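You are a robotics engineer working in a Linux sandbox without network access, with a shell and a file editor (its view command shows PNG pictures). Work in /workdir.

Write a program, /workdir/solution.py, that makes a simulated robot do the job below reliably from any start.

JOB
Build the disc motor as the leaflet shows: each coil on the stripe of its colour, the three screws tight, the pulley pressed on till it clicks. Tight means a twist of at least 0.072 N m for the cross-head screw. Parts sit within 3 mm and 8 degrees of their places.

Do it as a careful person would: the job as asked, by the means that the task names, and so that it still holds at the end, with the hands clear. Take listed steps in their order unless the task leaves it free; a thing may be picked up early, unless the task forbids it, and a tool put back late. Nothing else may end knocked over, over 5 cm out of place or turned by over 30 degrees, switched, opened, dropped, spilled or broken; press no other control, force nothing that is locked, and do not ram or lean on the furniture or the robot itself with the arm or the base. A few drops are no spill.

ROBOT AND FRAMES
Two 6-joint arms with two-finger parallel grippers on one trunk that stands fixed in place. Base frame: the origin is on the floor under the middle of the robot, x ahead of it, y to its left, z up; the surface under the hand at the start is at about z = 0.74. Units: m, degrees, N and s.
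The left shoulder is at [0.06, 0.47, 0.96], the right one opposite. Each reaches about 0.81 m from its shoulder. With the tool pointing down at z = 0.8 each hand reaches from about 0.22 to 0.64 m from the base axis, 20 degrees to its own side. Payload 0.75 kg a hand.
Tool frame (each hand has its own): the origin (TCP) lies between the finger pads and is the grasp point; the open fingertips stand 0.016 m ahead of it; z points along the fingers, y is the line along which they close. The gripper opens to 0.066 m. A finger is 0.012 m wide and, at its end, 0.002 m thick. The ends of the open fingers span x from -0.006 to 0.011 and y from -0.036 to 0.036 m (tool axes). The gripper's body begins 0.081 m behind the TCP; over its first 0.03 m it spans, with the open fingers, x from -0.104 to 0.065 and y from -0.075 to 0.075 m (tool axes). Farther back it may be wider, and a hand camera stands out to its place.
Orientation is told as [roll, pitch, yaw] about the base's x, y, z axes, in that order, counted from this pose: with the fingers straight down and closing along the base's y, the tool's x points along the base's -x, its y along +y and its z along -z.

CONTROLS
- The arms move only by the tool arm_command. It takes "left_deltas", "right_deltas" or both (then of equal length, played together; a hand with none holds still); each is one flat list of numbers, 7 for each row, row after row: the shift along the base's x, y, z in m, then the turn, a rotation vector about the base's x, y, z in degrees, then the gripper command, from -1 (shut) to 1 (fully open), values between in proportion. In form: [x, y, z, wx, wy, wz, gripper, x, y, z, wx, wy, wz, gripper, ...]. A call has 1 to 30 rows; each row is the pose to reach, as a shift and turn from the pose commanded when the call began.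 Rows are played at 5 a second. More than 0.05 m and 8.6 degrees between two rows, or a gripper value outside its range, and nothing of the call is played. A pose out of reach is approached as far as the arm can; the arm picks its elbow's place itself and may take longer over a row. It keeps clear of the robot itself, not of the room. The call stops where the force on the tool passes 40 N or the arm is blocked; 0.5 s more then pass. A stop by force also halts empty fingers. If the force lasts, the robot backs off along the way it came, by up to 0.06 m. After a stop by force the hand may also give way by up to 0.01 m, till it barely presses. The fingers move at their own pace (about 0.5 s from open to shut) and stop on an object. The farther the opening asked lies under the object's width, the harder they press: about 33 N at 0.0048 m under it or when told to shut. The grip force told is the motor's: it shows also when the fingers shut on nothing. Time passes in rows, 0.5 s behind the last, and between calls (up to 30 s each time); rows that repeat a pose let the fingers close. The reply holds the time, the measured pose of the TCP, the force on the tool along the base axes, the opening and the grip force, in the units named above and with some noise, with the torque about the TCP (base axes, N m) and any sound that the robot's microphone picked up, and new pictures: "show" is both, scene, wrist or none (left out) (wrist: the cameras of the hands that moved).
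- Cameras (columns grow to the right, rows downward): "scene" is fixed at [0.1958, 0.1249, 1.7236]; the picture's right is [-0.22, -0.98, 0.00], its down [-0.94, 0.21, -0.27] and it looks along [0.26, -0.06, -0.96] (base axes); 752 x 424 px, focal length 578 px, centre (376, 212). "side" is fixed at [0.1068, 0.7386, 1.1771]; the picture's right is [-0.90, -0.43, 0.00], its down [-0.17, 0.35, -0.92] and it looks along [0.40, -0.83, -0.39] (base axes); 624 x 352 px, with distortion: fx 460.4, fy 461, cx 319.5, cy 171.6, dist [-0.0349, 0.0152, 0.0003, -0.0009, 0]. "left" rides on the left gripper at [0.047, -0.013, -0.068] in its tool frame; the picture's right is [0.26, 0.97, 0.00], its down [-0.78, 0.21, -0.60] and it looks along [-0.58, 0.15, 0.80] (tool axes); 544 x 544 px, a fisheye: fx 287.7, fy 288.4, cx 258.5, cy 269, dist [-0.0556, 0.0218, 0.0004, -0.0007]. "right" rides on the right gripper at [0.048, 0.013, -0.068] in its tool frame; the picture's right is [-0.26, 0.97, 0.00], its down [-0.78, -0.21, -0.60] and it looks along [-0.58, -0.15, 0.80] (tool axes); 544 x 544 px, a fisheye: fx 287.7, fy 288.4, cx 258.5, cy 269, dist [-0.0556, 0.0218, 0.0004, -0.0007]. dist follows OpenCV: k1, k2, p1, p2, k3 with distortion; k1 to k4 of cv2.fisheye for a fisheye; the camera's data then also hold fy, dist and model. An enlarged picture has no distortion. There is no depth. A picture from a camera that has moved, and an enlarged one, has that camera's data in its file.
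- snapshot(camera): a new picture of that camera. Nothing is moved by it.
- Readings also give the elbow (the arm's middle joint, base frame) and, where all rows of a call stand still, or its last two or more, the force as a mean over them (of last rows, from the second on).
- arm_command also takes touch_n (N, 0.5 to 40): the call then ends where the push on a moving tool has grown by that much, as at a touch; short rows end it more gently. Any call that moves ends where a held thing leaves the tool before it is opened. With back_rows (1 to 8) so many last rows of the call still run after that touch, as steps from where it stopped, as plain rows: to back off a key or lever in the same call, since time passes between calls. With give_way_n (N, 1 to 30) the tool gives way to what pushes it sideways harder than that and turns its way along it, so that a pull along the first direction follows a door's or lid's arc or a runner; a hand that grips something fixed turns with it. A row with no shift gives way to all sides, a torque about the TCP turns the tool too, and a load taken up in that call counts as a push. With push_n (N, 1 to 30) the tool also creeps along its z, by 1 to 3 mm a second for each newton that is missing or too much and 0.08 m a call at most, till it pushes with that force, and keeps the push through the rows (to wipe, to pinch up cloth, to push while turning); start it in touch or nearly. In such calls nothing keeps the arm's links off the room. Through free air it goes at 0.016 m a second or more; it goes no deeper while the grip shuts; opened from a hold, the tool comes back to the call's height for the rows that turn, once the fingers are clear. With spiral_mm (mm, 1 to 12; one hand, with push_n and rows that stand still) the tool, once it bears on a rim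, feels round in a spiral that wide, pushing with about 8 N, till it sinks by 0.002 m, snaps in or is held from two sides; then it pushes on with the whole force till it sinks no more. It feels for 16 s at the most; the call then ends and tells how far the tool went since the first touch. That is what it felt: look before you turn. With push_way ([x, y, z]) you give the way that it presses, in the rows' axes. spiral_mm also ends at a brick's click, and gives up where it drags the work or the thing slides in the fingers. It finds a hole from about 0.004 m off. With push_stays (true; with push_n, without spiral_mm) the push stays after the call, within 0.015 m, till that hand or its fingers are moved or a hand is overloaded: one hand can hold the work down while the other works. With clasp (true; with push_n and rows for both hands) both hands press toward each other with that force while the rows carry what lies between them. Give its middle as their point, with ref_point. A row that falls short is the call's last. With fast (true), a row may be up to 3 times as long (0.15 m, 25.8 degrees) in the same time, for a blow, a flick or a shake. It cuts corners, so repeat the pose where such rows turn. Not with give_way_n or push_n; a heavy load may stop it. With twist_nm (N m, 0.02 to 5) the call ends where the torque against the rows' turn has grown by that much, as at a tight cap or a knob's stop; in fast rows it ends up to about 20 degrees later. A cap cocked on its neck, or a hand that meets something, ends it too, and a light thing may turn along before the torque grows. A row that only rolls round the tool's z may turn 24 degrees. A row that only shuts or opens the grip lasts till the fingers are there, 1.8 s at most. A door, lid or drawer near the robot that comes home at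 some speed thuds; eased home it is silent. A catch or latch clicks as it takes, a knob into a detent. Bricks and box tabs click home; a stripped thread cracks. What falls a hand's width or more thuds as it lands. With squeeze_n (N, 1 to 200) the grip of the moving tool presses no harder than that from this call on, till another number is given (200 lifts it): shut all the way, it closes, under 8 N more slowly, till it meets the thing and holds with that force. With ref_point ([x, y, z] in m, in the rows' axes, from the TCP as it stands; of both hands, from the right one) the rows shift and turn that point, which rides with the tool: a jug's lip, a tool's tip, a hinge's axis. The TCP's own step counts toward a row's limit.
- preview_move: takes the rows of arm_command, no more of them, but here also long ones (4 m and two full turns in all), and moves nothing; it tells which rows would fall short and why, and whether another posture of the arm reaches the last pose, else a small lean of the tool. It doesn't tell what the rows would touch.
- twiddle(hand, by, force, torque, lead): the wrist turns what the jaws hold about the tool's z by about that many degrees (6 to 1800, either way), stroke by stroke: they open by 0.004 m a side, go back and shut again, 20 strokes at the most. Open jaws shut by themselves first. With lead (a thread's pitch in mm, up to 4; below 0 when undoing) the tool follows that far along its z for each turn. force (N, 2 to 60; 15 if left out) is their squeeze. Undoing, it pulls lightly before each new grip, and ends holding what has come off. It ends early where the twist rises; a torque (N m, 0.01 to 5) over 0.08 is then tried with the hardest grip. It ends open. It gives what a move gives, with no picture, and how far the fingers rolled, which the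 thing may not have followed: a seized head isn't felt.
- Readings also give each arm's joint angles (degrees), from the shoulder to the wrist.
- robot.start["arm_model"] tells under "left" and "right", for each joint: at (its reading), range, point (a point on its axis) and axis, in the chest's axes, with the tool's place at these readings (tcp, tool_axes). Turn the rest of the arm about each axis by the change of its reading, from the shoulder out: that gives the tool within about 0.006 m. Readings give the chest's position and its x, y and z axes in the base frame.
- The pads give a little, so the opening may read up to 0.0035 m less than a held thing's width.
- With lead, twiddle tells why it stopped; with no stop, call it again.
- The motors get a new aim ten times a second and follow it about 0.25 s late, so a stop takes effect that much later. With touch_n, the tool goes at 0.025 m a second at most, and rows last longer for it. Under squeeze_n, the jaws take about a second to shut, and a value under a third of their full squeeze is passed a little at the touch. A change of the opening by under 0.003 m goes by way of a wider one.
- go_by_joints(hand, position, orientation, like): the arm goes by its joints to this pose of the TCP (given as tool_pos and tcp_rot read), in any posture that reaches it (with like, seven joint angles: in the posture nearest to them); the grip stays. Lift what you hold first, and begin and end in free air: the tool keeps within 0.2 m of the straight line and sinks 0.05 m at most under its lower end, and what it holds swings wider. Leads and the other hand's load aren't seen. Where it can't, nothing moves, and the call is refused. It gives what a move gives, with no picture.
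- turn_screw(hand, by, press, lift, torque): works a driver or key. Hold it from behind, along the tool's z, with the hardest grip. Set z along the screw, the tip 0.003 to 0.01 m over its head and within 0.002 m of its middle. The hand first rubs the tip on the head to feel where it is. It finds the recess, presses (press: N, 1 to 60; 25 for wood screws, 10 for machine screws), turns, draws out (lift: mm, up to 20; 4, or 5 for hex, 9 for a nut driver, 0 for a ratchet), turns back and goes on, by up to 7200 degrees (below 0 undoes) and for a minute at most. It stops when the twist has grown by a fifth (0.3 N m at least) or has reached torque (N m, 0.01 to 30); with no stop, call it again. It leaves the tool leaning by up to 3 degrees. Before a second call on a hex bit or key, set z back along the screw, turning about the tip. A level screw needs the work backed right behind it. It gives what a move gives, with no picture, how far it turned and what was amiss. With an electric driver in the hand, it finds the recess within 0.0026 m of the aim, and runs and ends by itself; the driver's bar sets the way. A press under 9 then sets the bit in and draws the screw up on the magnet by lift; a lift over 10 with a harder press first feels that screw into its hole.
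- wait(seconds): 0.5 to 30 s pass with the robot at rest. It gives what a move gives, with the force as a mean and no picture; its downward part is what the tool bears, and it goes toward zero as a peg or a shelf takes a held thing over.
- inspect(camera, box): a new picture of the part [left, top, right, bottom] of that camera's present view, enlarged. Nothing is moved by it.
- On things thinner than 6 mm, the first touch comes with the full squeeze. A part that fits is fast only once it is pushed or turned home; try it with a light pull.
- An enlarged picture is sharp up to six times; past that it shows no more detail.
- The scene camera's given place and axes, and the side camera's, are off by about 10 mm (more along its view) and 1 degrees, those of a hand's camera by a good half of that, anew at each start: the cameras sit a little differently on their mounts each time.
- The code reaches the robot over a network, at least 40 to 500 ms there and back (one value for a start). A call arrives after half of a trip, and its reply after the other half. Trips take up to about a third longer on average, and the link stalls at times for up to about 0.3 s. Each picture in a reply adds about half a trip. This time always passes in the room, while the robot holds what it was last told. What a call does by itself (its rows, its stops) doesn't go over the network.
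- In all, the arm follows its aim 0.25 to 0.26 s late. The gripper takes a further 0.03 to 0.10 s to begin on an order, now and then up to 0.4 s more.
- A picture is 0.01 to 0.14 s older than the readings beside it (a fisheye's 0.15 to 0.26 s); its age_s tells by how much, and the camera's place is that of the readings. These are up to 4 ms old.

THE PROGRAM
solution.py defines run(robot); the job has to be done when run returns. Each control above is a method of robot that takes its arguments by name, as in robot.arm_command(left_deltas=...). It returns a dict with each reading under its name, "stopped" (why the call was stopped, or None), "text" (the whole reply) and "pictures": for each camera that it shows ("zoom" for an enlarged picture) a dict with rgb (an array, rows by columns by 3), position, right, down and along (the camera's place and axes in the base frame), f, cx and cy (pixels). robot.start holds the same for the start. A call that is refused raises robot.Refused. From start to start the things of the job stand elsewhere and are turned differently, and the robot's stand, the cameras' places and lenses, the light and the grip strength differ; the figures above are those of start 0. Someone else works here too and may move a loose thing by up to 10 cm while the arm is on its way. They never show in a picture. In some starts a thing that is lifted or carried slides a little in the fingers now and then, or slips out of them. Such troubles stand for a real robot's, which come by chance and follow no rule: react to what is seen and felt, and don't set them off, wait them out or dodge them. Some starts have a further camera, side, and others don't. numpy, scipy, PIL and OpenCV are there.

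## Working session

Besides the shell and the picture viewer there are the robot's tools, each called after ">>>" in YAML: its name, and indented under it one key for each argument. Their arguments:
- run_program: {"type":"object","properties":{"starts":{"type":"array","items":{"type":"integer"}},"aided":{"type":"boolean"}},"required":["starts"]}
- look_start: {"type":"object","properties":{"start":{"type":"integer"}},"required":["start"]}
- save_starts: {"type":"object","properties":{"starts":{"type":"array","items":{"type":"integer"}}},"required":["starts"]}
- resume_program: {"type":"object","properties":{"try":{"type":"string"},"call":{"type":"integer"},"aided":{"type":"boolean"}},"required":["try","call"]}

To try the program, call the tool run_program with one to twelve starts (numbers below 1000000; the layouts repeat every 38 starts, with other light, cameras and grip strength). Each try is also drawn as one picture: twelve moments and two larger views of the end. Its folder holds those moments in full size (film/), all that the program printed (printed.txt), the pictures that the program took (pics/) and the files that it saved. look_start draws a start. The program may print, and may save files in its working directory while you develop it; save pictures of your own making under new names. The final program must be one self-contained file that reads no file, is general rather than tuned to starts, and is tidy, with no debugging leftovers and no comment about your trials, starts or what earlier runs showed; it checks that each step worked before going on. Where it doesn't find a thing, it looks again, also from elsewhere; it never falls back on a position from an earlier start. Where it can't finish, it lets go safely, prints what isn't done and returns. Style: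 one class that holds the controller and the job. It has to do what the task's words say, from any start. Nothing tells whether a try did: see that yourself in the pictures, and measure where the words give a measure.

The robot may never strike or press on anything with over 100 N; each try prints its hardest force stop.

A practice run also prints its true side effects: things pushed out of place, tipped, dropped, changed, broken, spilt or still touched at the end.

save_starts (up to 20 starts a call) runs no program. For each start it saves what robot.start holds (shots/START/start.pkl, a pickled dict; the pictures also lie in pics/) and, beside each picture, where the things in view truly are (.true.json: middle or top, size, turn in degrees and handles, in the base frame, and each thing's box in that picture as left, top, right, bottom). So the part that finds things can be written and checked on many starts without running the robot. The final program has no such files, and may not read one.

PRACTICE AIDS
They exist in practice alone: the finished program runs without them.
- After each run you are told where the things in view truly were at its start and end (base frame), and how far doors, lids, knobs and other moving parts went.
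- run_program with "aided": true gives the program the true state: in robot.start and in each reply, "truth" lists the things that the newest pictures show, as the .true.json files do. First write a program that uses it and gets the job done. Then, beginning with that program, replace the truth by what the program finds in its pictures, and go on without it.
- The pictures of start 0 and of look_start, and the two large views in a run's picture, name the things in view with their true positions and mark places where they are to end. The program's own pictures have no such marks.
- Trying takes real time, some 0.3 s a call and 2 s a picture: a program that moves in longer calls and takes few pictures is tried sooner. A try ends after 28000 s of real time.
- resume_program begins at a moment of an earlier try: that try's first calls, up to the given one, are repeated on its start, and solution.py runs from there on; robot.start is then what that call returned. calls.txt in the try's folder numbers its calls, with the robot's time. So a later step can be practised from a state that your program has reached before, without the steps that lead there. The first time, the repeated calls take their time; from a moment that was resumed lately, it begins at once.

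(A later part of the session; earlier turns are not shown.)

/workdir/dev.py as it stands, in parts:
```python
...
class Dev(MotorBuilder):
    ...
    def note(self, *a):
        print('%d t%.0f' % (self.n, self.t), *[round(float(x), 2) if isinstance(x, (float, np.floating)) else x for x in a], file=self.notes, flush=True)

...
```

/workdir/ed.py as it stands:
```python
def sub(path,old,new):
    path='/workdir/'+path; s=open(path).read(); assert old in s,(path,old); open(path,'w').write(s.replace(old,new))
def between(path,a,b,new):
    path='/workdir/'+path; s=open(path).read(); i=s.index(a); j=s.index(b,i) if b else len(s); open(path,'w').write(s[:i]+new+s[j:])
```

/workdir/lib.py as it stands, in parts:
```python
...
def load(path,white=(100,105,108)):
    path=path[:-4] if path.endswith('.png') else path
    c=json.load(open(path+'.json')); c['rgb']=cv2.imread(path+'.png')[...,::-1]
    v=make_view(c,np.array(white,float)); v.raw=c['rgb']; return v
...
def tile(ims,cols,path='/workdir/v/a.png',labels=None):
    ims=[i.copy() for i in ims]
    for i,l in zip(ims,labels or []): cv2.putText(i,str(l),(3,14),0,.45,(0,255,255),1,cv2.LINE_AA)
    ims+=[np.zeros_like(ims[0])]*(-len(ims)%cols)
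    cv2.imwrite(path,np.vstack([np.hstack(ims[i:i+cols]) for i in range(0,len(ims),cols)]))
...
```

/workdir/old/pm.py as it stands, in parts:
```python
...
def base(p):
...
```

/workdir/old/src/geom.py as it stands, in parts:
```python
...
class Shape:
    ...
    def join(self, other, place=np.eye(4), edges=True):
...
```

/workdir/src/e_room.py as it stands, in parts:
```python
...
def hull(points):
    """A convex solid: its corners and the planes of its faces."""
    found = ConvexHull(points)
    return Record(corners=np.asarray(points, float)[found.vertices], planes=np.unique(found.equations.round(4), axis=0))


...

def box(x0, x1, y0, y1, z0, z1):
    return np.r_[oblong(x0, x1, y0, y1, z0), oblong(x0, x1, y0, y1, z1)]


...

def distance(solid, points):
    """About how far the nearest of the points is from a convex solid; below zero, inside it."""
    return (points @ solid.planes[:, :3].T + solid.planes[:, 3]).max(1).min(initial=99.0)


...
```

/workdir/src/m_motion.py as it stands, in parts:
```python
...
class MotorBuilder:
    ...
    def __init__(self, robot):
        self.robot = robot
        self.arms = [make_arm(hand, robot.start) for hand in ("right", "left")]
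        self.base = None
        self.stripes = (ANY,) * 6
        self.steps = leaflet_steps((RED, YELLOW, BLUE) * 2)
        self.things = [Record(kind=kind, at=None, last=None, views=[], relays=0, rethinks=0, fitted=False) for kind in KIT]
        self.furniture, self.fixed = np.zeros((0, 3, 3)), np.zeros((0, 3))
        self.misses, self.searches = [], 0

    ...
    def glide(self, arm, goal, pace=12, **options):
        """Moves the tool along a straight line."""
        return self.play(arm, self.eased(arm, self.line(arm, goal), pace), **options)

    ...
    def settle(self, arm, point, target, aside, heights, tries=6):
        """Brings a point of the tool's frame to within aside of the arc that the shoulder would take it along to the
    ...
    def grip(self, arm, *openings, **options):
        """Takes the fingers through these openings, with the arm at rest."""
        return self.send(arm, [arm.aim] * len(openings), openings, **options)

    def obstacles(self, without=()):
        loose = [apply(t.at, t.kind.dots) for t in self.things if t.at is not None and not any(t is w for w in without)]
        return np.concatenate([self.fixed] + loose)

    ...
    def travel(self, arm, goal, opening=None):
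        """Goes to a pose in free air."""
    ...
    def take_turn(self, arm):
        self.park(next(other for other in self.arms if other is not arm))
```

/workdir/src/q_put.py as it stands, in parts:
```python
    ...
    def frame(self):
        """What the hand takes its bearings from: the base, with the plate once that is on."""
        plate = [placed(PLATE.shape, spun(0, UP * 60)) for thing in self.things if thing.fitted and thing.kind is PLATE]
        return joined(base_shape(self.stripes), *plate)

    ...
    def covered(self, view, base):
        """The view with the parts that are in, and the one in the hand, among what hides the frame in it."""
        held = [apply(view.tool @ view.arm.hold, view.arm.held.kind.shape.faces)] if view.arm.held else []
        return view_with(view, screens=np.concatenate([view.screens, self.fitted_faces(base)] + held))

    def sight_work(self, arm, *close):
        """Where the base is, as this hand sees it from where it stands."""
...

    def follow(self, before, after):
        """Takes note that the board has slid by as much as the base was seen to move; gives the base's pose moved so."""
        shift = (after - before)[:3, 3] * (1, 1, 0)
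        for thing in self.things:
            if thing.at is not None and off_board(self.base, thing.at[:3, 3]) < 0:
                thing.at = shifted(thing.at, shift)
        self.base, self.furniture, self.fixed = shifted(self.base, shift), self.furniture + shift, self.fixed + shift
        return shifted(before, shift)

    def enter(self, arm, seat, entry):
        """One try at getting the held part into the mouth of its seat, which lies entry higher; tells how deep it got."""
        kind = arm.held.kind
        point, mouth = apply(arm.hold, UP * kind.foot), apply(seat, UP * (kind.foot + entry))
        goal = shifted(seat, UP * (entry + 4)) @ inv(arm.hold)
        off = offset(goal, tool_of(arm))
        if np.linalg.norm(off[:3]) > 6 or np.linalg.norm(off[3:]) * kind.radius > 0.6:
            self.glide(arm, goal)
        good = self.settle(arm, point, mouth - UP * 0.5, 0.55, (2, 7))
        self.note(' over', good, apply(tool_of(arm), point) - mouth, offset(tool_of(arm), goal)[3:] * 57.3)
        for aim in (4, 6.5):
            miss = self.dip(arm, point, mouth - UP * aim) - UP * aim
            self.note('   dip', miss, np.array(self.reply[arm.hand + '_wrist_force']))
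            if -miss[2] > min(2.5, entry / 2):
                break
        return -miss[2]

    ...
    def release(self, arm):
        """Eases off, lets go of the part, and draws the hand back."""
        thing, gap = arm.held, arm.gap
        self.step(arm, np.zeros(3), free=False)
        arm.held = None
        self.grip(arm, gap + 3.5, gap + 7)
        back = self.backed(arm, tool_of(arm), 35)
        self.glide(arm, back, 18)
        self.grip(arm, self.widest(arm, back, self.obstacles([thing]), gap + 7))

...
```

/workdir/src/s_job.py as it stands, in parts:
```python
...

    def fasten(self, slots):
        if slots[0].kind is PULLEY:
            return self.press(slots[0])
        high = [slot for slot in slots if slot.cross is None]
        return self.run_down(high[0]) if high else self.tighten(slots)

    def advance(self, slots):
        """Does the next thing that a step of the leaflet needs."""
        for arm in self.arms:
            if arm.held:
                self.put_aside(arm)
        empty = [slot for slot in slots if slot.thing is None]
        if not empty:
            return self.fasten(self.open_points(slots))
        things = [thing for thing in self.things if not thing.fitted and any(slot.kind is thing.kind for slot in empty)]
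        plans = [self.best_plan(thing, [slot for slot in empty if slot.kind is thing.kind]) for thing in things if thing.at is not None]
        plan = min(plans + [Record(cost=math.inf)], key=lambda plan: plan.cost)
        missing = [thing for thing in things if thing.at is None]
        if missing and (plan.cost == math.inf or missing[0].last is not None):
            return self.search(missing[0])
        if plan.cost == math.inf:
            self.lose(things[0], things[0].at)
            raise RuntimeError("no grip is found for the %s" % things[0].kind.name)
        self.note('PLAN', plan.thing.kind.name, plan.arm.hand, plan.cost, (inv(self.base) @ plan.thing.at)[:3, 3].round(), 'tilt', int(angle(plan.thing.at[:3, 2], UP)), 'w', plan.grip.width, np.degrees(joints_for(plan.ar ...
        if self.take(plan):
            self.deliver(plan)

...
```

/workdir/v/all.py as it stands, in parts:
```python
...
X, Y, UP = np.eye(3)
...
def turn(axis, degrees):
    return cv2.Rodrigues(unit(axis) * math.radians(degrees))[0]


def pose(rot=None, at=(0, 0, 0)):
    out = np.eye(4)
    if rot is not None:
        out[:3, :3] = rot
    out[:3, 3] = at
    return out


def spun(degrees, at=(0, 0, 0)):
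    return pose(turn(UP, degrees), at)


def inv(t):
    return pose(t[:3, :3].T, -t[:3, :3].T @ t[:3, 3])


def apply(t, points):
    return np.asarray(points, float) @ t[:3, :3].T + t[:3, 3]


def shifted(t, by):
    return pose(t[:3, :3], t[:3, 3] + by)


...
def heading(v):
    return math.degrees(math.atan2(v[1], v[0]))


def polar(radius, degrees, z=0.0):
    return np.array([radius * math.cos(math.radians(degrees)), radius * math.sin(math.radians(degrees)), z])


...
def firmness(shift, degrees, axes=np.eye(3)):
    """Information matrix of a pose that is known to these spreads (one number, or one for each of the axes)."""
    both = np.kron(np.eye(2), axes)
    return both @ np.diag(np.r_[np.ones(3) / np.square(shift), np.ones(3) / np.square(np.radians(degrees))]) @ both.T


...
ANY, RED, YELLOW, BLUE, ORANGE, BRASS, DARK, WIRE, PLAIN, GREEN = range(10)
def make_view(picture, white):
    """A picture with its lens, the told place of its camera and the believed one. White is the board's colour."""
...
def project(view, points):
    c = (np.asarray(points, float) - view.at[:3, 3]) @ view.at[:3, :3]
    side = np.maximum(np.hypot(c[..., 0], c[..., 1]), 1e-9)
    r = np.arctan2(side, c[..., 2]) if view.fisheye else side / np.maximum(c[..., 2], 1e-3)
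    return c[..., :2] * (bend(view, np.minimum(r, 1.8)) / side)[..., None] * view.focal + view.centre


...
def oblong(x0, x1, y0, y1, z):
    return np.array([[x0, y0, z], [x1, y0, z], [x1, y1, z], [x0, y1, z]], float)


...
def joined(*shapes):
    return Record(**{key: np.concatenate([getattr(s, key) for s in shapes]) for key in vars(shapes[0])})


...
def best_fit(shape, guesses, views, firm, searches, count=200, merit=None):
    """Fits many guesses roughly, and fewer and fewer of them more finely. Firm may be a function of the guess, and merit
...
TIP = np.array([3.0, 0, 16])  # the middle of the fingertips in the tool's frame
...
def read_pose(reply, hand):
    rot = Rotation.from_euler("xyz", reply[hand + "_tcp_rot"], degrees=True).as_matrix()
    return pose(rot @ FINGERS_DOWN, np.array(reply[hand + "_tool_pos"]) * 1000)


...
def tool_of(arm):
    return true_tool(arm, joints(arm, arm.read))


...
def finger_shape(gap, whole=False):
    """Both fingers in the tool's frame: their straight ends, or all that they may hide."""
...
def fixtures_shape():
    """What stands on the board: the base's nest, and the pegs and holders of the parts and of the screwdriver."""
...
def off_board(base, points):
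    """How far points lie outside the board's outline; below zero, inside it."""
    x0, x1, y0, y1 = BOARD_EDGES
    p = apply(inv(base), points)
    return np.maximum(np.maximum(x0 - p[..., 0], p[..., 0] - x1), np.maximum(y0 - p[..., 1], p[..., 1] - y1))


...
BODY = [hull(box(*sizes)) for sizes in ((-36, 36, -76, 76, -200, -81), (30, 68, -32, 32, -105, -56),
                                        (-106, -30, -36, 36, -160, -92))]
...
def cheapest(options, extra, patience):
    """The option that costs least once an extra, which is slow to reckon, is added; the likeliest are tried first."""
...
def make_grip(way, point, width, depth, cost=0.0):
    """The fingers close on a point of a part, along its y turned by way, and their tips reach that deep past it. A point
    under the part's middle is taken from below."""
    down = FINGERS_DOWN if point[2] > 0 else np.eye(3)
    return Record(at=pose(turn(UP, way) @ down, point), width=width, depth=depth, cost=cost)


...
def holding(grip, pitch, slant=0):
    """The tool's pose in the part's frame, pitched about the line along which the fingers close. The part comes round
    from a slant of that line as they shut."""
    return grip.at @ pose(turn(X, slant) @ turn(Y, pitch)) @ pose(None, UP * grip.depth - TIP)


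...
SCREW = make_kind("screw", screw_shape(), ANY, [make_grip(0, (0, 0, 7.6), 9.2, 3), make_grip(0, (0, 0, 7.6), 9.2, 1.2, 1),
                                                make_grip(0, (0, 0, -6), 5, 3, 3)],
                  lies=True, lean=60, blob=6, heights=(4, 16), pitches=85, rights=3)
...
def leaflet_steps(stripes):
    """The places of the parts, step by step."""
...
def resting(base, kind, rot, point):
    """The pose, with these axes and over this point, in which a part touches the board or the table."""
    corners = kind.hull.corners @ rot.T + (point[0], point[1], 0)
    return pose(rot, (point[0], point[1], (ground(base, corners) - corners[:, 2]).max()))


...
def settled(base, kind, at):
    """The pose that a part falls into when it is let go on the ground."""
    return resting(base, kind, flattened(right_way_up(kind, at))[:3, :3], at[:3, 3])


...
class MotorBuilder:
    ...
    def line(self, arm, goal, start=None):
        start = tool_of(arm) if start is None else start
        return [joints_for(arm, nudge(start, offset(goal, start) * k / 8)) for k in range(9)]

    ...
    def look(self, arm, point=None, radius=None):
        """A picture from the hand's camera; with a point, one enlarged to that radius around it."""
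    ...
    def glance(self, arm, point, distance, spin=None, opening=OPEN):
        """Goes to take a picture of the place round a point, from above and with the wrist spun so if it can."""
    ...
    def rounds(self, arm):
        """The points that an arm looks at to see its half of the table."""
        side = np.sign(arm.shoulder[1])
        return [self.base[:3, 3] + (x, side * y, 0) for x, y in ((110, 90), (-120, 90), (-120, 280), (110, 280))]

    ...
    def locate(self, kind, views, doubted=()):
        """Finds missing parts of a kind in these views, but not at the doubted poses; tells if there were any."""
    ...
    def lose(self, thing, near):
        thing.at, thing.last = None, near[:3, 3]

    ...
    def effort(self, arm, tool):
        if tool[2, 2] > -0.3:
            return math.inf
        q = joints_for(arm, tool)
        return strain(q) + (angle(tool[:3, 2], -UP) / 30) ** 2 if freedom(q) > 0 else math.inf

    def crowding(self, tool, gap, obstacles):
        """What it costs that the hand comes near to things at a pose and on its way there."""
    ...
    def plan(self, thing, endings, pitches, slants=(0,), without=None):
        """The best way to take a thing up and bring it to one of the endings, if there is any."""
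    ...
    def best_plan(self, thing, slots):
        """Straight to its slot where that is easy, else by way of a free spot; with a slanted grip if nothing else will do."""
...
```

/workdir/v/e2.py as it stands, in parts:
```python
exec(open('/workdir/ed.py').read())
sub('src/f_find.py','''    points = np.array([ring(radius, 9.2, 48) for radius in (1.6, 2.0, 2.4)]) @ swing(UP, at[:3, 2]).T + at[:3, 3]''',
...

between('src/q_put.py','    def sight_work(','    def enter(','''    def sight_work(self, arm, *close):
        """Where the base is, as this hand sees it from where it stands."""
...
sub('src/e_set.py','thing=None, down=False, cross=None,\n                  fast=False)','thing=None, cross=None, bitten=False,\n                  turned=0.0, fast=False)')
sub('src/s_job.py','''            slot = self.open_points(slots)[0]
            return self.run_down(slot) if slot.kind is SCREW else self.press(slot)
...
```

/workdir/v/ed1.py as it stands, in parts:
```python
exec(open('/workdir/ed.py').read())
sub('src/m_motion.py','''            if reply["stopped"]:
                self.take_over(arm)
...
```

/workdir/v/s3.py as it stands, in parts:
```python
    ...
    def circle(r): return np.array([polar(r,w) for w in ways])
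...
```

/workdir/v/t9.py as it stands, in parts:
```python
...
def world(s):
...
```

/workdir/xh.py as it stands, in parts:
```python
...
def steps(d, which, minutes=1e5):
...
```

```bash
cd /workdir && cat > v/t12.py <<'E'
import sys
args=sys.argv[1:]; sys.argv=['x','99']
exec(open('/workdir/v/t9.py').read())
s=int(args[0]); names=args[1].split(',')
STEP={'coil':1,'sleeve':3,'screw':5,'pulley':7}
for name in names:
  for x in (104,120,136):
    row=[]
    for y in range(-80,121,25):
        d=world(s); steps=leaflet_steps((BLUE,RED,YELLOW)*2); d.things=[]
        for step in steps[:STEP[name]]:
            for sl in step: d.things.append(Record(kind=sl.kind,at=d.base@sl.seat))
        kind=steps[STEP[name]][0].kind; slots=[sl for sl in steps[STEP[name]] if sl.kind is kind]
        rot=turn(Y,0 if x!=120 or kind is SCREW else 30)@turn(UP,y*7)
        t=Record(kind=kind,at=resting(d.base,kind,rot,apply(d.base,(x,y,0))),relays=0); d.things.append(t)
        t0=time.process_time(); p=d.best_plan(t,slots); row.append('%4.0f%s(%2.0fs)'%(p.cost,' ' if p.cost==math.inf else 'd' if p.end.slot else 'r',time.process_time()-t0))
    print(s,d.base[:2,3],name,x,' '.join(row),flush=True)
E
(timeout 560 python3 v/t12.py 20 coil,sleeve,screw,pulley > v/o1.txt 2>&1 & timeout 560 python3 v/t12.py 21 coil,sleeve,screw,pulley > v/o2.txt 2>&1; wait); cat v/o1.txt v/o2.txt
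```

```text
20 [480. -70.] coil 104    3d( 0s)    3d( 0s)    7d( 0s)   11r( 2s)    9d( 2s)   14r( 2s)   10r( 2s)    5r( 2s)    8d( 2s)
20 [480. -70.] coil 120    7r( 2s)    8r( 1s)   13r( 2s)   10r( 2s)   13r( 2s)   15r( 4s)   13r( 5s)   14r( 3s)   14r( 2s)
20 [480. -70.] coil 136    4d( 0s)    5d( 0s)    5d( 0s)    8r( 2s)   13d( 4s)  inf ( 5s)  inf ( 4s)   11r( 1s)   10r( 2s)
20 [480. -70.] sleeve 104    1d( 0s)    1d( 0s)    3d( 1s)    7d( 5s)  inf (20s)   10d( 5s)    7d( 0s)    6d( 0s)    6d( 0s)
20 [480. -70.] sleeve 120    6d( 0s)    6d( 0s)    8d( 4s)   14r( 4s)  inf (16s)  inf (14s)   17r( 5s)   11r( 3s)   10r( 3s)
20 [480. -70.] sleeve 136    2d( 0s)    3d( 0s)    3d( 0s)    6d( 1s)   11d( 4s)  inf (11s)  inf (10s)    9d( 3s)    7d( 3s)
20 [480. -70.] screw 104    1d( 1s)    1d( 1s)    3d( 1s)    7d( 9s)   14d(10s)    8d( 8s)    5d( 1s)    4d( 1s)    3d( 1s)
20 [480. -70.] screw 120    1d( 1s)    2d( 1s)    3d( 1s)    8d( 9s)   17d( 8s)   13d( 7s)    7d( 1s)    5d( 1s)    3d( 1s)
20 [480. -70.] screw 136    2d( 1s)    2d( 1s)    3d( 1s)    5d( 1s)    9d( 7s)  inf (22s)   11d( 6s)    6d( 0s)    4d( 0s)
20 [480. -70.] pulley 104    1d( 0s)    2d( 0s)    4d( 1s)   11d( 6s)  inf (21s)   11d( 5s)    5d( 0s)    5d( 0s)    5d( 0s)
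20 [480. -70.] pulley 120    6d( 0s)    6d( 0s)    8r( 3s)   11r( 4s)  inf (16s)  inf (14s)   13r( 3s)   11r( 2s)   10r( 2s)
20 [480. -70.] pulley 136    2d( 0s)    2d( 0s)    4d( 0s)    8d( 4s)  inf (15s)  inf (11s)  inf (10s)    7d( 2s)    6d( 0s)
21 [ 480. -120.] coil 104    1d( 0s)    2d( 0s)    3d( 0s)    8d( 3s)    6d( 0s)    6d( 0s)    8r( 2s)    6r( 2s)    8r( 2s)
21 [ 480. -120.] coil 120    7r( 2s)    7r( 2s)    8r( 2s)    9r( 2s)    9r( 2s)   10r( 2s)   12r( 2s)  inf ( 4s)   17r( 1s)
21 [ 480. -120.] coil 136    2d( 0s)    3d( 0s)    3d( 0s)    7d( 0s)    7d( 0s)    7d( 2s)  inf ( 6s)  inf ( 5s)  inf ( 4s)
21 [ 480. -120.] sleeve 104    1d( 0s)    1d( 0s)    3d( 1s)    6d( 1s)    8d( 5s)    7d( 5s)    7d( 4s)    9r( 4s)    8r( 3s)
21 [ 480. -120.] sleeve 120    5d( 0s)    6d( 0s)    7r( 4s)   11d( 6s)   17r(12s)   17r(10s)  inf (15s)  inf (14s)   13r( 4s)
21 [ 480. -120.] sleeve 136    1d( 0s)    2d( 0s)    2d( 0s)    4d( 1s)    8d( 5s)    9d( 4s)  inf (13s)  inf (10s)  inf ( 9s)
21 [ 480. -120.] screw 104    1d( 1s)    1d( 1s)    2d( 2s)    5d( 3s)    9d(11s)    4d(12s)    6d( 2s)    7d( 1s)    5d( 1s)
21 [ 480. -120.] screw 120    1d( 1s)    1d( 1s)    2d( 1s)    5d( 3s)   16d(10s)    8d(20s)    8d(17s)   13d( 7s)    7d( 1s)
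21 [ 480. -120.] screw 136    1d( 1s)    1d( 1s)    2d( 1s)    3d( 1s)    6d( 2s)    8d( 8s)   11d(16s)  inf (21s)   12d( 6s)
21 [ 480. -120.] pulley 104    1d( 0s)    1d( 0s)    2d( 1s)    5d( 1s)    8d(15s)    7d( 5s)   11d( 5s)    9r( 4s)    7r( 3s)
21 [ 480. -120.] pulley 120    5d( 0s)    6d( 0s)    7d( 1s)    9r( 5s)    9d(11s)   14r( 4s)  inf (16s)  inf (15s)   11r( 3s)
21 [ 480. -120.] pulley 136    1d( 0s)    1d( 0s)    2d( 0s)    6d( 1s)   21r(12s)  inf (18s)  inf (14s)  inf (11s)  inf ( 9s)
```

```bash
cd /workdir && python3 - <<'E'
exec(open('/workdir/ed.py').read())
between('src/q_put.py','    def follow(','    def enter(','''    def follow(self, before, after):
        """Takes note that the board has slid by as much as the base was seen to move; gives the base's pose moved so."""
        shift, turned = (after - before)[:3, 3] * (1, 1, 0), heading(after[:3, 0]) - heading(before[:3, 0])
        move = shifted(self.base, shift) @ spun(turned) @ inv(self.base)
        for thing in self.things:
            if thing.at is not None and off_board(self.base, thing.at[:3, 3]) < 0:
                thing.at = move @ thing.at
        self.furniture, self.fixed = (np.where(off_board(self.base, points)[..., None] < 0, apply(move, points), points)
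                                      for points in (self.furniture, self.fixed))
        self.base = move @ self.base
        return pose(turn(UP, turned) @ before[:3, :3], before[:3, 3] + shift)

''')
sub('src/s_job.py','''    def fasten(self''','''    def draw_board(self):
        """Pulls the board a little nearer by two pegs of the nest, to get at what lies behind the base."""
        self.drawn, pegs, obstacles = True, make_grip(0, (-87.1, 0, 7), 42.2, 3), self.obstacles()
        options = [Record(arm=arm, tool=self.base @ holding(pegs, pitch) @ spun(way))
                   for arm, pitch, way in product(self.arms, range(-20, 21, 5), (0, 180))]
        for option in options:
            option.cost = self.effort(option.arm, option.tool)
        best = cheapest(options, lambda option: self.crowding(option.tool, 54, obstacles), 30)
        if best.cost == math.inf:
            raise RuntimeError("the board can't be taken hold of")
        arm, way = best.arm, -self.base[:3, 0]
        self.take_turn(arm)
        self.travel(arm, shifted(best.tool, UP * 40), 54)
        before = self.sight_work(arm)
        tool = before @ inv(self.base) @ best.tool
        self.glide(arm, tool)
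        self.settle(arm, TIP, apply(tool, TIP), 1.5, (-1.6, 1.2), 4)
        self.grip(arm, pegs.width + 3, 0, squeeze_n=200)
        self.note('pegs', arm.gap, apply(tool_of(arm), TIP) - apply(tool, TIP))
        self.glide(arm, shifted(tool, way * 38), 6, free=False)
        self.note('drawn', arm.gap, apply(tool_of(arm), TIP) - apply(tool, TIP), np.array(self.reply[arm.hand + '_wrist_force']))
        self.release(arm)
        view = self.covered(self.look(arm), shifted(before, way * 30))
        guesses = [shifted(before, way * by) for by in range(0, 45, 6)]
        self.follow(before, best_fit(joined(self.frame(), fixtures_shape()), guesses, [view], firmness(5, 2), (7, 4, 2), 700).at)
        self.note('base now', self.base[:3, 3], heading(self.base[:3, 0]), before[:3, 3])
        for thing in self.things:
            if thing.at is not None and off_board(self.base, thing.at[:3, 3]) > -10:
                thing.at = None
        views = [view for arm in self.arms for point in self.rounds(arm) for view in self.glance(arm, point, 270)]
        for thing in self.things:
            self.locate(thing.kind, views)

    def fasten(self''')
sub('src/s_job.py','''        if plan.cost == math.inf:
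            self.lose(things[0]''','''        if plan.cost == math.inf:
            if not self.drawn and apply(inv(self.base), things[0].at[:3, 3])[0] > 60:
                return self.draw_board()
            self.lose(things[0]''')
sub('src/m_motion.py','self.misses, self.searches = [], 0','self.misses, self.searches, self.drawn = [], 0, False')
sub('src/q_put.py','''        thing, gap = arm.held, arm.gap
        self.step''','''        thing, gap = arm.held, arm.gap
        self.step''')
s=open('/workdir/v/t12.py').read()
s=s.replace("d.things.append(t)\n","d.things.append(t); d.furniture=np.zeros((0,3,3)); d.follow(d.base,shifted(d.base,(-33,0,0)))\n        if x>110: t.at=settled(d.base,kind,t.at)\n").replace("range(-80,121,25)","range(20,121,25)")
open('/workdir/v/t13.py','w').write(s)
E
(timeout 560 python3 v/t13.py 20 coil,sleeve,screw,pulley > v/o1.txt 2>&1 & timeout 560 python3 v/t13.py 5 coil,sleeve,screw,pulley > v/o2.txt 2>&1; wait); cat v/o1.txt v/o2.txt
```

```text
20 [447. -70.] coil 104    7d( 2s)    8r( 2s)    6d( 0s)    5d( 0s)    4d( 0s)
20 [447. -70.] coil 120   10r( 2s)    9r( 4s)   11r( 1s)    8r( 1s)    8d( 1s)
20 [447. -70.] coil 136    9r( 4s)   12r( 1s)  inf ( 4s)   10r( 1s)    9r( 2s)
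20 [447. -70.] sleeve 104    9d( 6s)    5d( 1s)    5d( 1s)    4d( 0s)    4d( 0s)
20 [447. -70.] sleeve 120    7d( 4s)  inf (13s)    8d( 3s)    7d( 0s)    5d( 0s)
20 [447. -70.] sleeve 136   10d( 3s)   13d( 3s)  inf ( 9s)    8d( 3s)    6d( 0s)
20 [447. -70.] screw 104    8d(12s)    5d( 2s)    3d( 1s)    2d( 1s)    2d( 1s)
20 [447. -70.] screw 120    6d( 1s)   10d( 7s)    6d( 1s)    5d( 1s)    4d( 1s)
20 [447. -70.] screw 136    9d( 7s)    9d(13s)    8d( 4s)    6d( 0s)    5d( 1s)
20 [447. -70.] pulley 104   12d( 7s)    5d( 1s)    4d( 0s)    4d( 0s)    3d( 0s)
20 [447. -70.] pulley 120   11d( 4s)  inf (15s)    7d( 0s)    5d( 0s)    4d( 0s)
20 [447. -70.] pulley 136   12d( 9s)  inf (11s)  inf ( 9s)    6d( 0s)    5d( 0s)
5 [ 497. -120.] coil 104    7d( 2s)    5d( 0s)   13r( 2s)    7r( 1s)    9r( 1s)
5 [ 497. -120.] coil 120    9d( 3s)  inf ( 5s)  inf ( 4s)  inf ( 4s)  inf ( 4s)
5 [ 497. -120.] coil 136  inf ( 5s)  inf ( 4s)  inf ( 4s)  inf ( 4s)  inf ( 4s)
5 [ 497. -120.] sleeve 104  inf (20s)    9d( 4s)   10d( 4s)  inf (15s)    9r( 3s)
5 [ 497. -120.] sleeve 120  inf (13s)  inf (11s)  inf ( 9s)  inf ( 6s)  inf ( 7s)
5 [ 497. -120.] sleeve 136  inf (11s)  inf ( 9s)  inf ( 7s)  inf ( 6s)  inf ( 7s)
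5 [ 497. -120.] screw 104    8d(24s)   11d( 9s)    7d(18s)    9d( 7s)    6d( 1s)
5 [ 497. -120.] screw 120    9d( 7s)  inf (22s)  inf (16s)  inf (11s)  inf ( 9s)
5 [ 497. -120.] screw 136   10d(13s)  inf (17s)  inf (12s)  inf ( 9s)  inf ( 9s)
5 [ 497. -120.] pulley 104  inf (22s)  inf (20s)  inf (18s)  inf (16s)    8r( 3s)
5 [ 497. -120.] pulley 120  inf (14s)  inf (11s)  inf ( 9s)  inf ( 6s)  inf ( 6s)
5 [ 497. -120.] pulley 136   18d( 7s)  inf ( 9s)  inf ( 6s)  inf ( 6s)  inf ( 6s)
```

```bash
cd /workdir && cat > v/t13.py <<'E'
import sys
args=sys.argv[1:]; sys.argv=['x','99']
exec(open('/workdir/v/t9.py').read())
STEP={'coil':1,'sleeve':3,'screw':5,'pulley':7}
CASES=[[(20,'coil',136,70),(20,'sleeve',120,45),(20,'sleeve',120,25),(20,'sleeve',136,70),(20,'pulley',136,45),(21,'sleeve',136,95)],[(5,'coil',120,42),(5,'coil',120,70),(5,'sleeve',104,20),(5,'sleeve',120,20),(5,'pulley',120,45),(5,'screw',120,45)]][int(args[0])]
for s,name,x,y in CASES:
    row=[]
    for way in (90,115,140,180,220,245,270):
        d=world(s); steps=leaflet_steps((BLUE,RED,YELLOW)*2); d.things=[]
        for step in steps[:STEP[name]]:
            for sl in step: d.things.append(Record(kind=sl.kind,at=d.base@sl.seat))
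        kind=steps[STEP[name]][0].kind; slots=[sl for sl in steps[STEP[name]] if sl.kind is kind]
        rot=turn(Y,0 if x!=120 or kind is SCREW else 30)@turn(UP,y*7)
        t=Record(kind=kind,at=resting(d.base,kind,rot,apply(d.base,(x,y,0))),relays=0); d.things.append(t)
        d.furniture=np.zeros((0,3,3)); d.follow(d.base,shifted(d.base,polar(38,way)))
        if x>110 and abs(way-180)<80: t.at=settled(d.base,kind,t.at)
        t0=time.process_time(); p=d.best_plan(t,slots); row.append('%4.0f%s(%2.0fs)'%(p.cost,' ' if p.cost==math.inf else 'd' if p.end.slot else 'r',time.process_time()-t0))
    print(s,name,x,y,' '.join(row),flush=True)
E
(timeout 560 python3 v/t13.py 0 > v/o1.txt 2>&1 & timeout 560 python3 v/t13.py 1 > v/o2.txt 2>&1; wait); cat v/o1.txt v/o2.txt
```

```text
20 coil 136 70  inf ( 4s)  inf ( 4s)  inf ( 4s)  inf ( 4s)  inf ( 4s)  inf ( 4s)  inf ( 4s)
20 sleeve 120 45  inf (14s)   10d( 4s)   11d( 3s)  inf (14s)  inf (14s)  inf (14s)  inf (14s)
20 sleeve 120 25   11r( 4s)    6d( 0s)    5d( 0s)    8d( 4s)   12d( 4s)  inf (15s)  inf (15s)
20 sleeve 136 70  inf (10s)  inf (10s)  inf (10s)  inf (10s)  inf (10s)  inf (10s)  inf (10s)
20 pulley 136 45  inf (11s)  inf (11s)  inf (11s)   11d( 3s)  inf (11s)  inf (11s)  inf (11s)
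21 sleeve 136 95  inf (11s)  inf (10s)  inf (10s)   13d( 3s)    9d( 3s)    8d( 3s)    8d( 3s)
5 coil 120 42  inf ( 5s)   20d( 5s)  inf ( 5s)  inf ( 5s)  inf ( 5s)  inf ( 5s)   15r( 3s)
5 coil 120 70  inf ( 4s)  inf ( 4s)  inf ( 4s)  inf ( 4s)  inf ( 4s)  inf ( 4s)  inf ( 4s)
5 sleeve 104 20  inf (14s)  inf (16s)  inf (19s)  inf (21s)    8d( 6s)  inf (22s)  inf (20s)
5 sleeve 120 20   12r( 4s)    6d( 0s)    7d( 0s)  inf (13s)  inf (13s)  inf (13s)  inf (14s)
5 pulley 120 45  inf (11s)  inf (12s)  inf (11s)  inf (12s)  inf (12s)  inf (11s)  inf (12s)
5 screw 120 45  inf (23s)   11d( 6s)   13d(15s)  inf (22s)  inf (24s)  inf (23s)  inf (23s)
```

```bash
cd /workdir && ls runs/031_start1 runs/031_start1/film | head -60; ls shots/*/pics/*side.png | wc -l; cat > v/g1.py <<'E'
exec(open('/workdir/lib.py').read())
ims=[]
for s in (0,2,5,7,20,21):
    st=pickle.load(open('/workdir/shots/%d/start.pkl'%s,'rb'))
    if 'side' not in st['pictures']: continue
    v=make_view(st['pictures']['side'],1); raw=np.array(st['pictures']['side']['rgb'],'u1')[...,::-1]
    im=cv2.resize(((raw/255.)**.7*255).astype('u1'),None,fx=1.5,fy=1.5,interpolation=cv2.INTER_CUBIC); ims.append(im)
tile(ims[:4],2)
E
python3 v/g1.py
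```

```text
runs/031_start1:
calls.txt
film
film.png
log.pkl
notes.txt
pic0.pkl
pics
printed.txt
solution.py
state_37.pkl
state_56.pkl
state_84.pkl

runs/031_start1/film:
00_0s.png
01_16s.png
02_27s.png
03_45s.png
04_56s.png
05_67s.png
06_82s.png
07_113s.png
08_126s.png
09_157s.png
10_181s.png
11_197s.png
26
```

View /workdir/v/a.png

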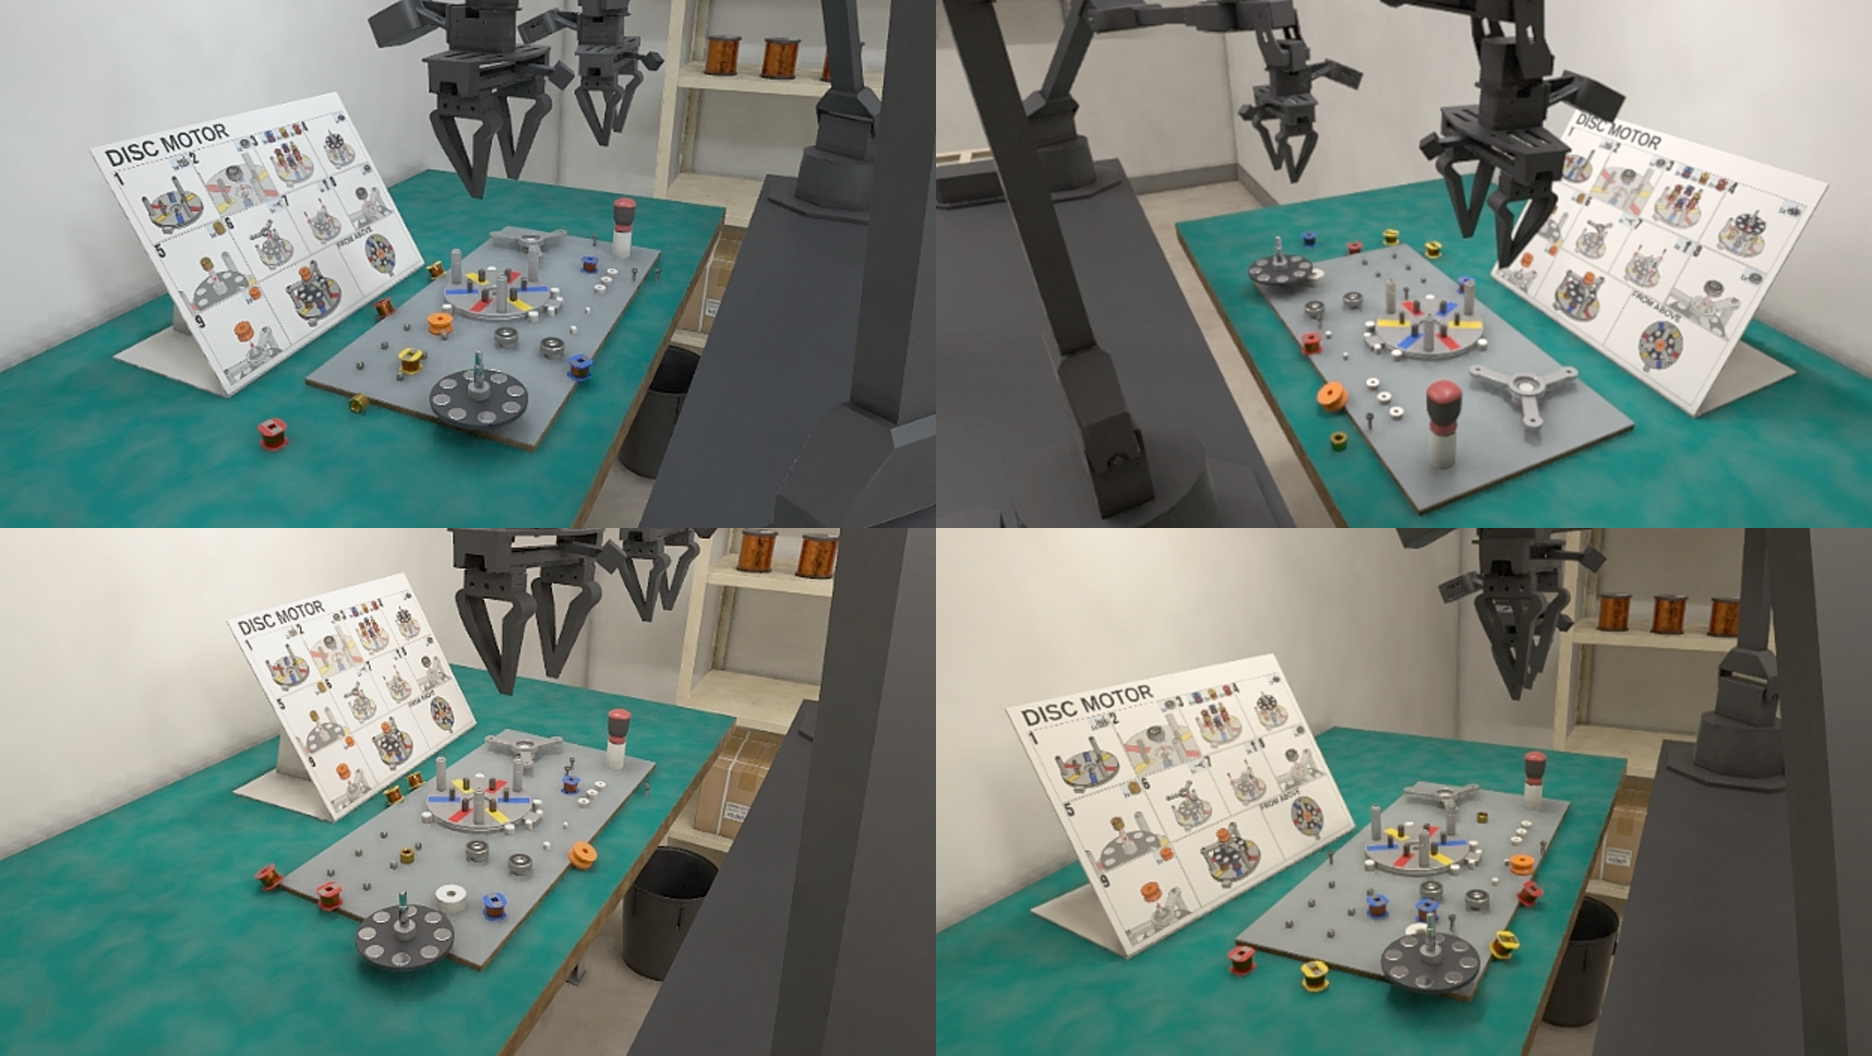

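```bash
cd /workdir && cat > v/g1.py <<'E'
exec(open('/workdir/lib.py').read())
ims=[]; C=[]
for s in range(26):
    st=pickle.load(open('/workdir/shots/%d/start.pkl'%s,'rb'))
    if 'side' not in st['pictures']: continue
    v=make_view(st['pictures']['side'],np.full(3,110.)); v.raw=np.array(st['pictures']['side']['rgb'],'u1')
    for h in ('left','right'):
        tool=read_pose(st,h); e=apply(inv(tool),v.at[:3,3])+(0,0,90)
        if project(v,apply(tool,(0,0,-150)))[1]>0: C.append((abs(e[0])/np.linalg.norm(e)+np.linalg.norm(e)/1500,s,h,v,tool,e))
C.sort(key=lambda c:c[0])
for _,s,h,v,tool,e in C[:6]:
    f=best_fit(finger_shape(66),[shifted(tool,(x,0,z)) for x in (-15,0,15) for z in (-15,0,15)],[v],firmness(12,3),(10,6,3),300); tool=f.at
    c=project(v,apply(tool,(-15,0,-70))); hh=v.focal[0]*130/np.linalg.norm(e); sc=300/hh; M=np.array([[sc,0,300-c[0]*sc],[0,sc,300-c[1]*sc]])
    im=cv2.warpAffine(((v.raw[...,::-1]/255.)**.55*255).astype('u1'),M,(600,600),flags=cv2.INTER_CUBIC)
    def P(p): return tuple((M@np.r_[project(v,apply(tool,p)),1]).astype(int).tolist())
    for b,col in zip(BODY,((0,255,0),(0,0,255),(255,0,0))):
        for a in b.corners:
            for z in b.corners:
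                if (a!=z).sum()==1: cv2.line(im,P(a),P(z),col,1,cv2.LINE_AA)
    for sg in (1,-1):
        for x in (-1.5,8.5): cv2.circle(im,P((x,sg*33,16)),2,(0,255,255),-1)
    cv2.circle(im,P((47,-13 if h=='left' else 13,-68)),3,(0,255,255),-1)
    ims.append(im); print(s,h,e,f.score)
tile(ims,3)
E
python3 v/g1.py
```

```text
4 left [  8.77 594.72 -73.74] 0.847399057903007
4 right [  78.26  868.33 -142.79] 0.9233321741458316
9 right [ 182.74 -684.28 -156.35] 0.7075891748523566
6 left [228.14 631.75 -50.62] 0.6403805518816986
10 right [177.72 877.42 -96.51] 0.5981904850593528
17 right [ 251.21 -640.74    3.97] 0.6652802022311686
```

View /workdir/v/a.png

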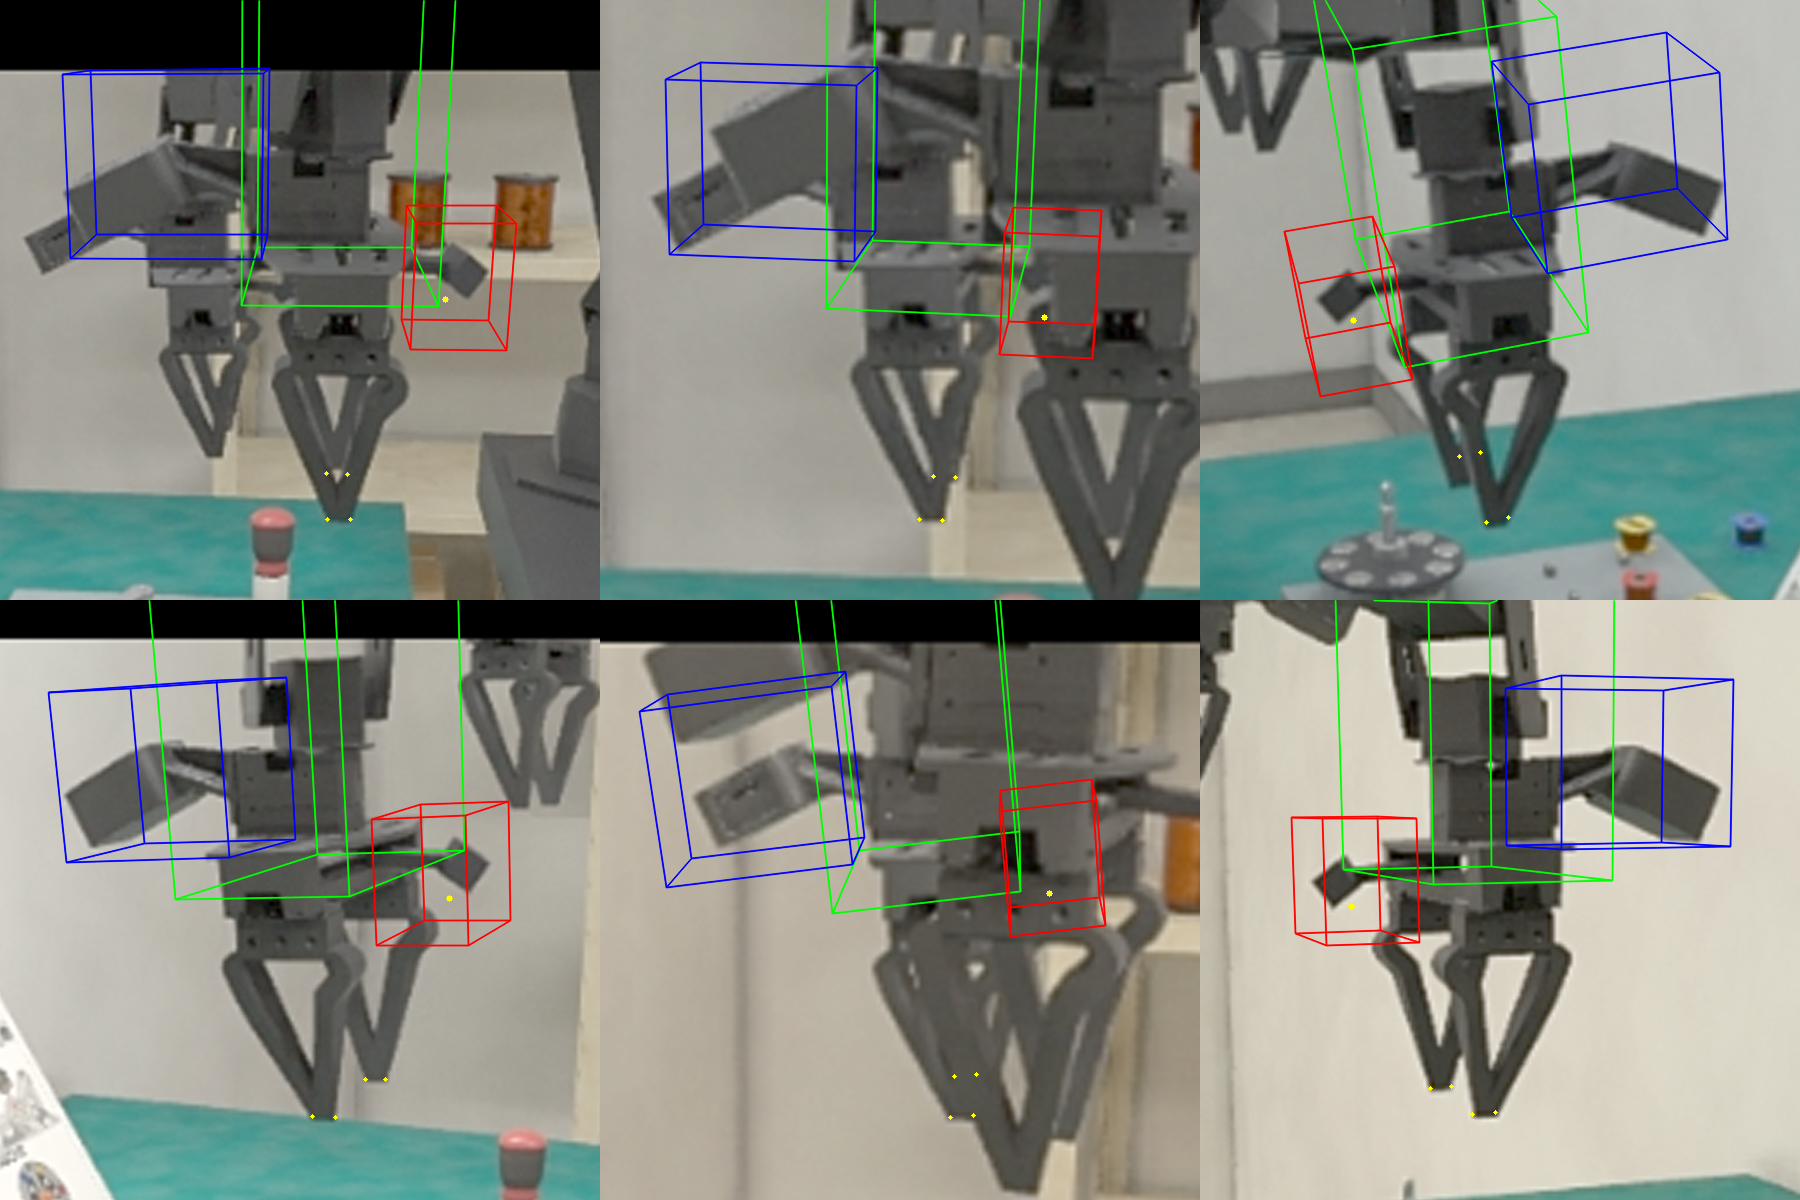

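```bash
cd /workdir && python3 - <<'E'
exec(open('/workdir/ed.py').read())
between('src/e_room.py','def box(','def distance(','''def prism(corners, half):
    """A convex solid with these corners in x and z that reaches so far to both sides in y."""
    return hull([(x, y, z) for x, z in corners for y in (-half, half)])


FINGER_END = hull(np.r_[oblong(-1.5, 8.5, 0, 1.8, 16.1), oblong(-17.5, 17.3, 4.5, 21.7, -28)])
FINGER_ROOT = hull(np.r_[oblong(-17.5, 17.3, 4.5, 21.7, -28), oblong(-26, 31, 6, 31, -48), oblong(-24, 28, 8, 32, -84)])
BODY = [prism([(-24, -68), (27, -68), (32, -200), (-32, -200)], 62),
        prism([(24, -72), (57, -66), (66, -78), (52, -91), (24, -88)], 26),
        prism([(-24, -108), (-93, -90), (-105, -112), (-66, -136), (-24, -132)], 27)]


''')
s=open('/workdir/v/g1.py').read().replace("if (a!=z).sum()==1:","if a[1]==z[1] or (a!=z).sum()==1:")
open('/workdir/v/g1.py','w').write(s)
E
grep -n "box(" src/*; python3 v/g1.py; (timeout 560 python3 v/t12.py 20 coil,sleeve,pulley > v/o1.txt 2>&1 & timeout 560 python3 v/t12.py 5 coil,sleeve,pulley > v/o2.txt 2>&1; wait); cat v/o1.txt v/o2.txt
```

```text
4 left [  8.77 594.72 -73.74] 0.847399057903007
4 right [  78.26  868.33 -142.79] 0.9233321741458316
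9 right [ 182.74 -684.28 -156.35] 0.7075891748523566
6 left [228.14 631.75 -50.62] 0.6403805518816986
10 right [177.72 877.42 -96.51] 0.5981904850593528
17 right [ 251.21 -640.74    3.97] 0.6652802022311686
20 [480. -70.] coil 104    2d( 0s)    2d( 0s)    7d( 0s)   10d( 2s)    9d( 2s)    6d( 0s)    9d( 1s)    5r( 1s)    6d( 0s)
20 [480. -70.] coil 120    7r( 2s)    8r( 1s)    9r( 2s)    9r( 2s)   14r( 5s)   14r( 4s)   16r( 2s)   15r( 1s)   13r( 1s)
20 [480. -70.] coil 136    3d( 0s)    4d( 0s)    4d( 0s)    7d( 2s)   10d( 4s)  inf ( 5s)   15r( 1s)   10r( 1s)    9r( 1s)
20 [480. -70.] sleeve 104    1d( 0s)    1d( 0s)    3d( 1s)    7d( 5s)    5d( 1s)    8d( 5s)    7d( 0s)    6d( 0s)    6d( 0s)
20 [480. -70.] sleeve 120    6d( 0s)    6d( 0s)    8d( 4s)   13r( 5s)   17r(11s)   17r( 4s)   12r( 4s)   11r( 3s)   10r( 3s)
20 [480. -70.] sleeve 136    2d( 0s)    3d( 0s)    4d( 1s)    7d( 1s)  inf (15s)  inf (11s)  inf (13s)    7d( 3s)    7d( 0s)
20 [480. -70.] pulley 104    1d( 0s)    2d( 0s)    4d( 1s)   11d( 7s)   12d(13s)    8d( 4s)    5d( 0s)    5d( 0s)    5d( 0s)
20 [480. -70.] pulley 120    6d( 0s)    6d( 0s)    8r( 3s)   10r( 5s)  inf (19s)   17r( 4s)   12r( 3s)   11r( 3s)   10r( 3s)
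20 [480. -70.] pulley 136    2d( 0s)    2d( 0s)    4d( 0s)    8d( 5s)  inf (21s)  inf (18s)   15d( 4s)    6d( 0s)    5d( 0s)
5 [ 530. -120.] coil 104    3d( 0s)    3d( 0s)    7r( 2s)   11d( 2s)   10d( 2s)   10d( 2s)   14r( 3s)   16r( 1s)   20r( 4s)
5 [ 530. -120.] coil 120   10r( 2s)   10r( 2s)   12r( 3s)   16r( 2s)   16r( 6s)  inf ( 5s)  inf ( 4s)  inf ( 4s)  inf ( 4s)
5 [ 530. -120.] coil 136    5d( 0s)    6d( 0s)    8r( 2s)   11r( 2s)  inf ( 5s)  inf ( 4s)  inf ( 4s)  inf ( 4s)  inf ( 4s)
5 [ 530. -120.] sleeve 104    2d( 0s)    2d( 0s)    5d( 1s)   16d( 5s)    8d( 4s)  inf (16s)  inf (13s)  inf (10s)  inf ( 8s)
5 [ 530. -120.] sleeve 120    7r( 3s)    7r( 3s)   10r( 4s)   16r( 5s)  inf (17s)  inf (12s)  inf (10s)  inf ( 7s)  inf ( 7s)
5 [ 530. -120.] sleeve 136    3d( 0s)    4d( 0s)    6d( 1s)   11d( 4s)  inf (16s)  inf (14s)  inf (10s)  inf ( 8s)  inf ( 8s)
5 [ 530. -120.] pulley 104    1d( 0s)    3d( 1s)    5d( 1s)  inf (32s)  inf (25s)  inf (23s)  inf (18s)  inf (14s)  inf (10s)
5 [ 530. -120.] pulley 120    7r( 3s)    8r( 3s)    9r( 6s)   16r( 7s)  inf (21s)  inf (15s)  inf (13s)  inf ( 9s)  inf ( 7s)
```

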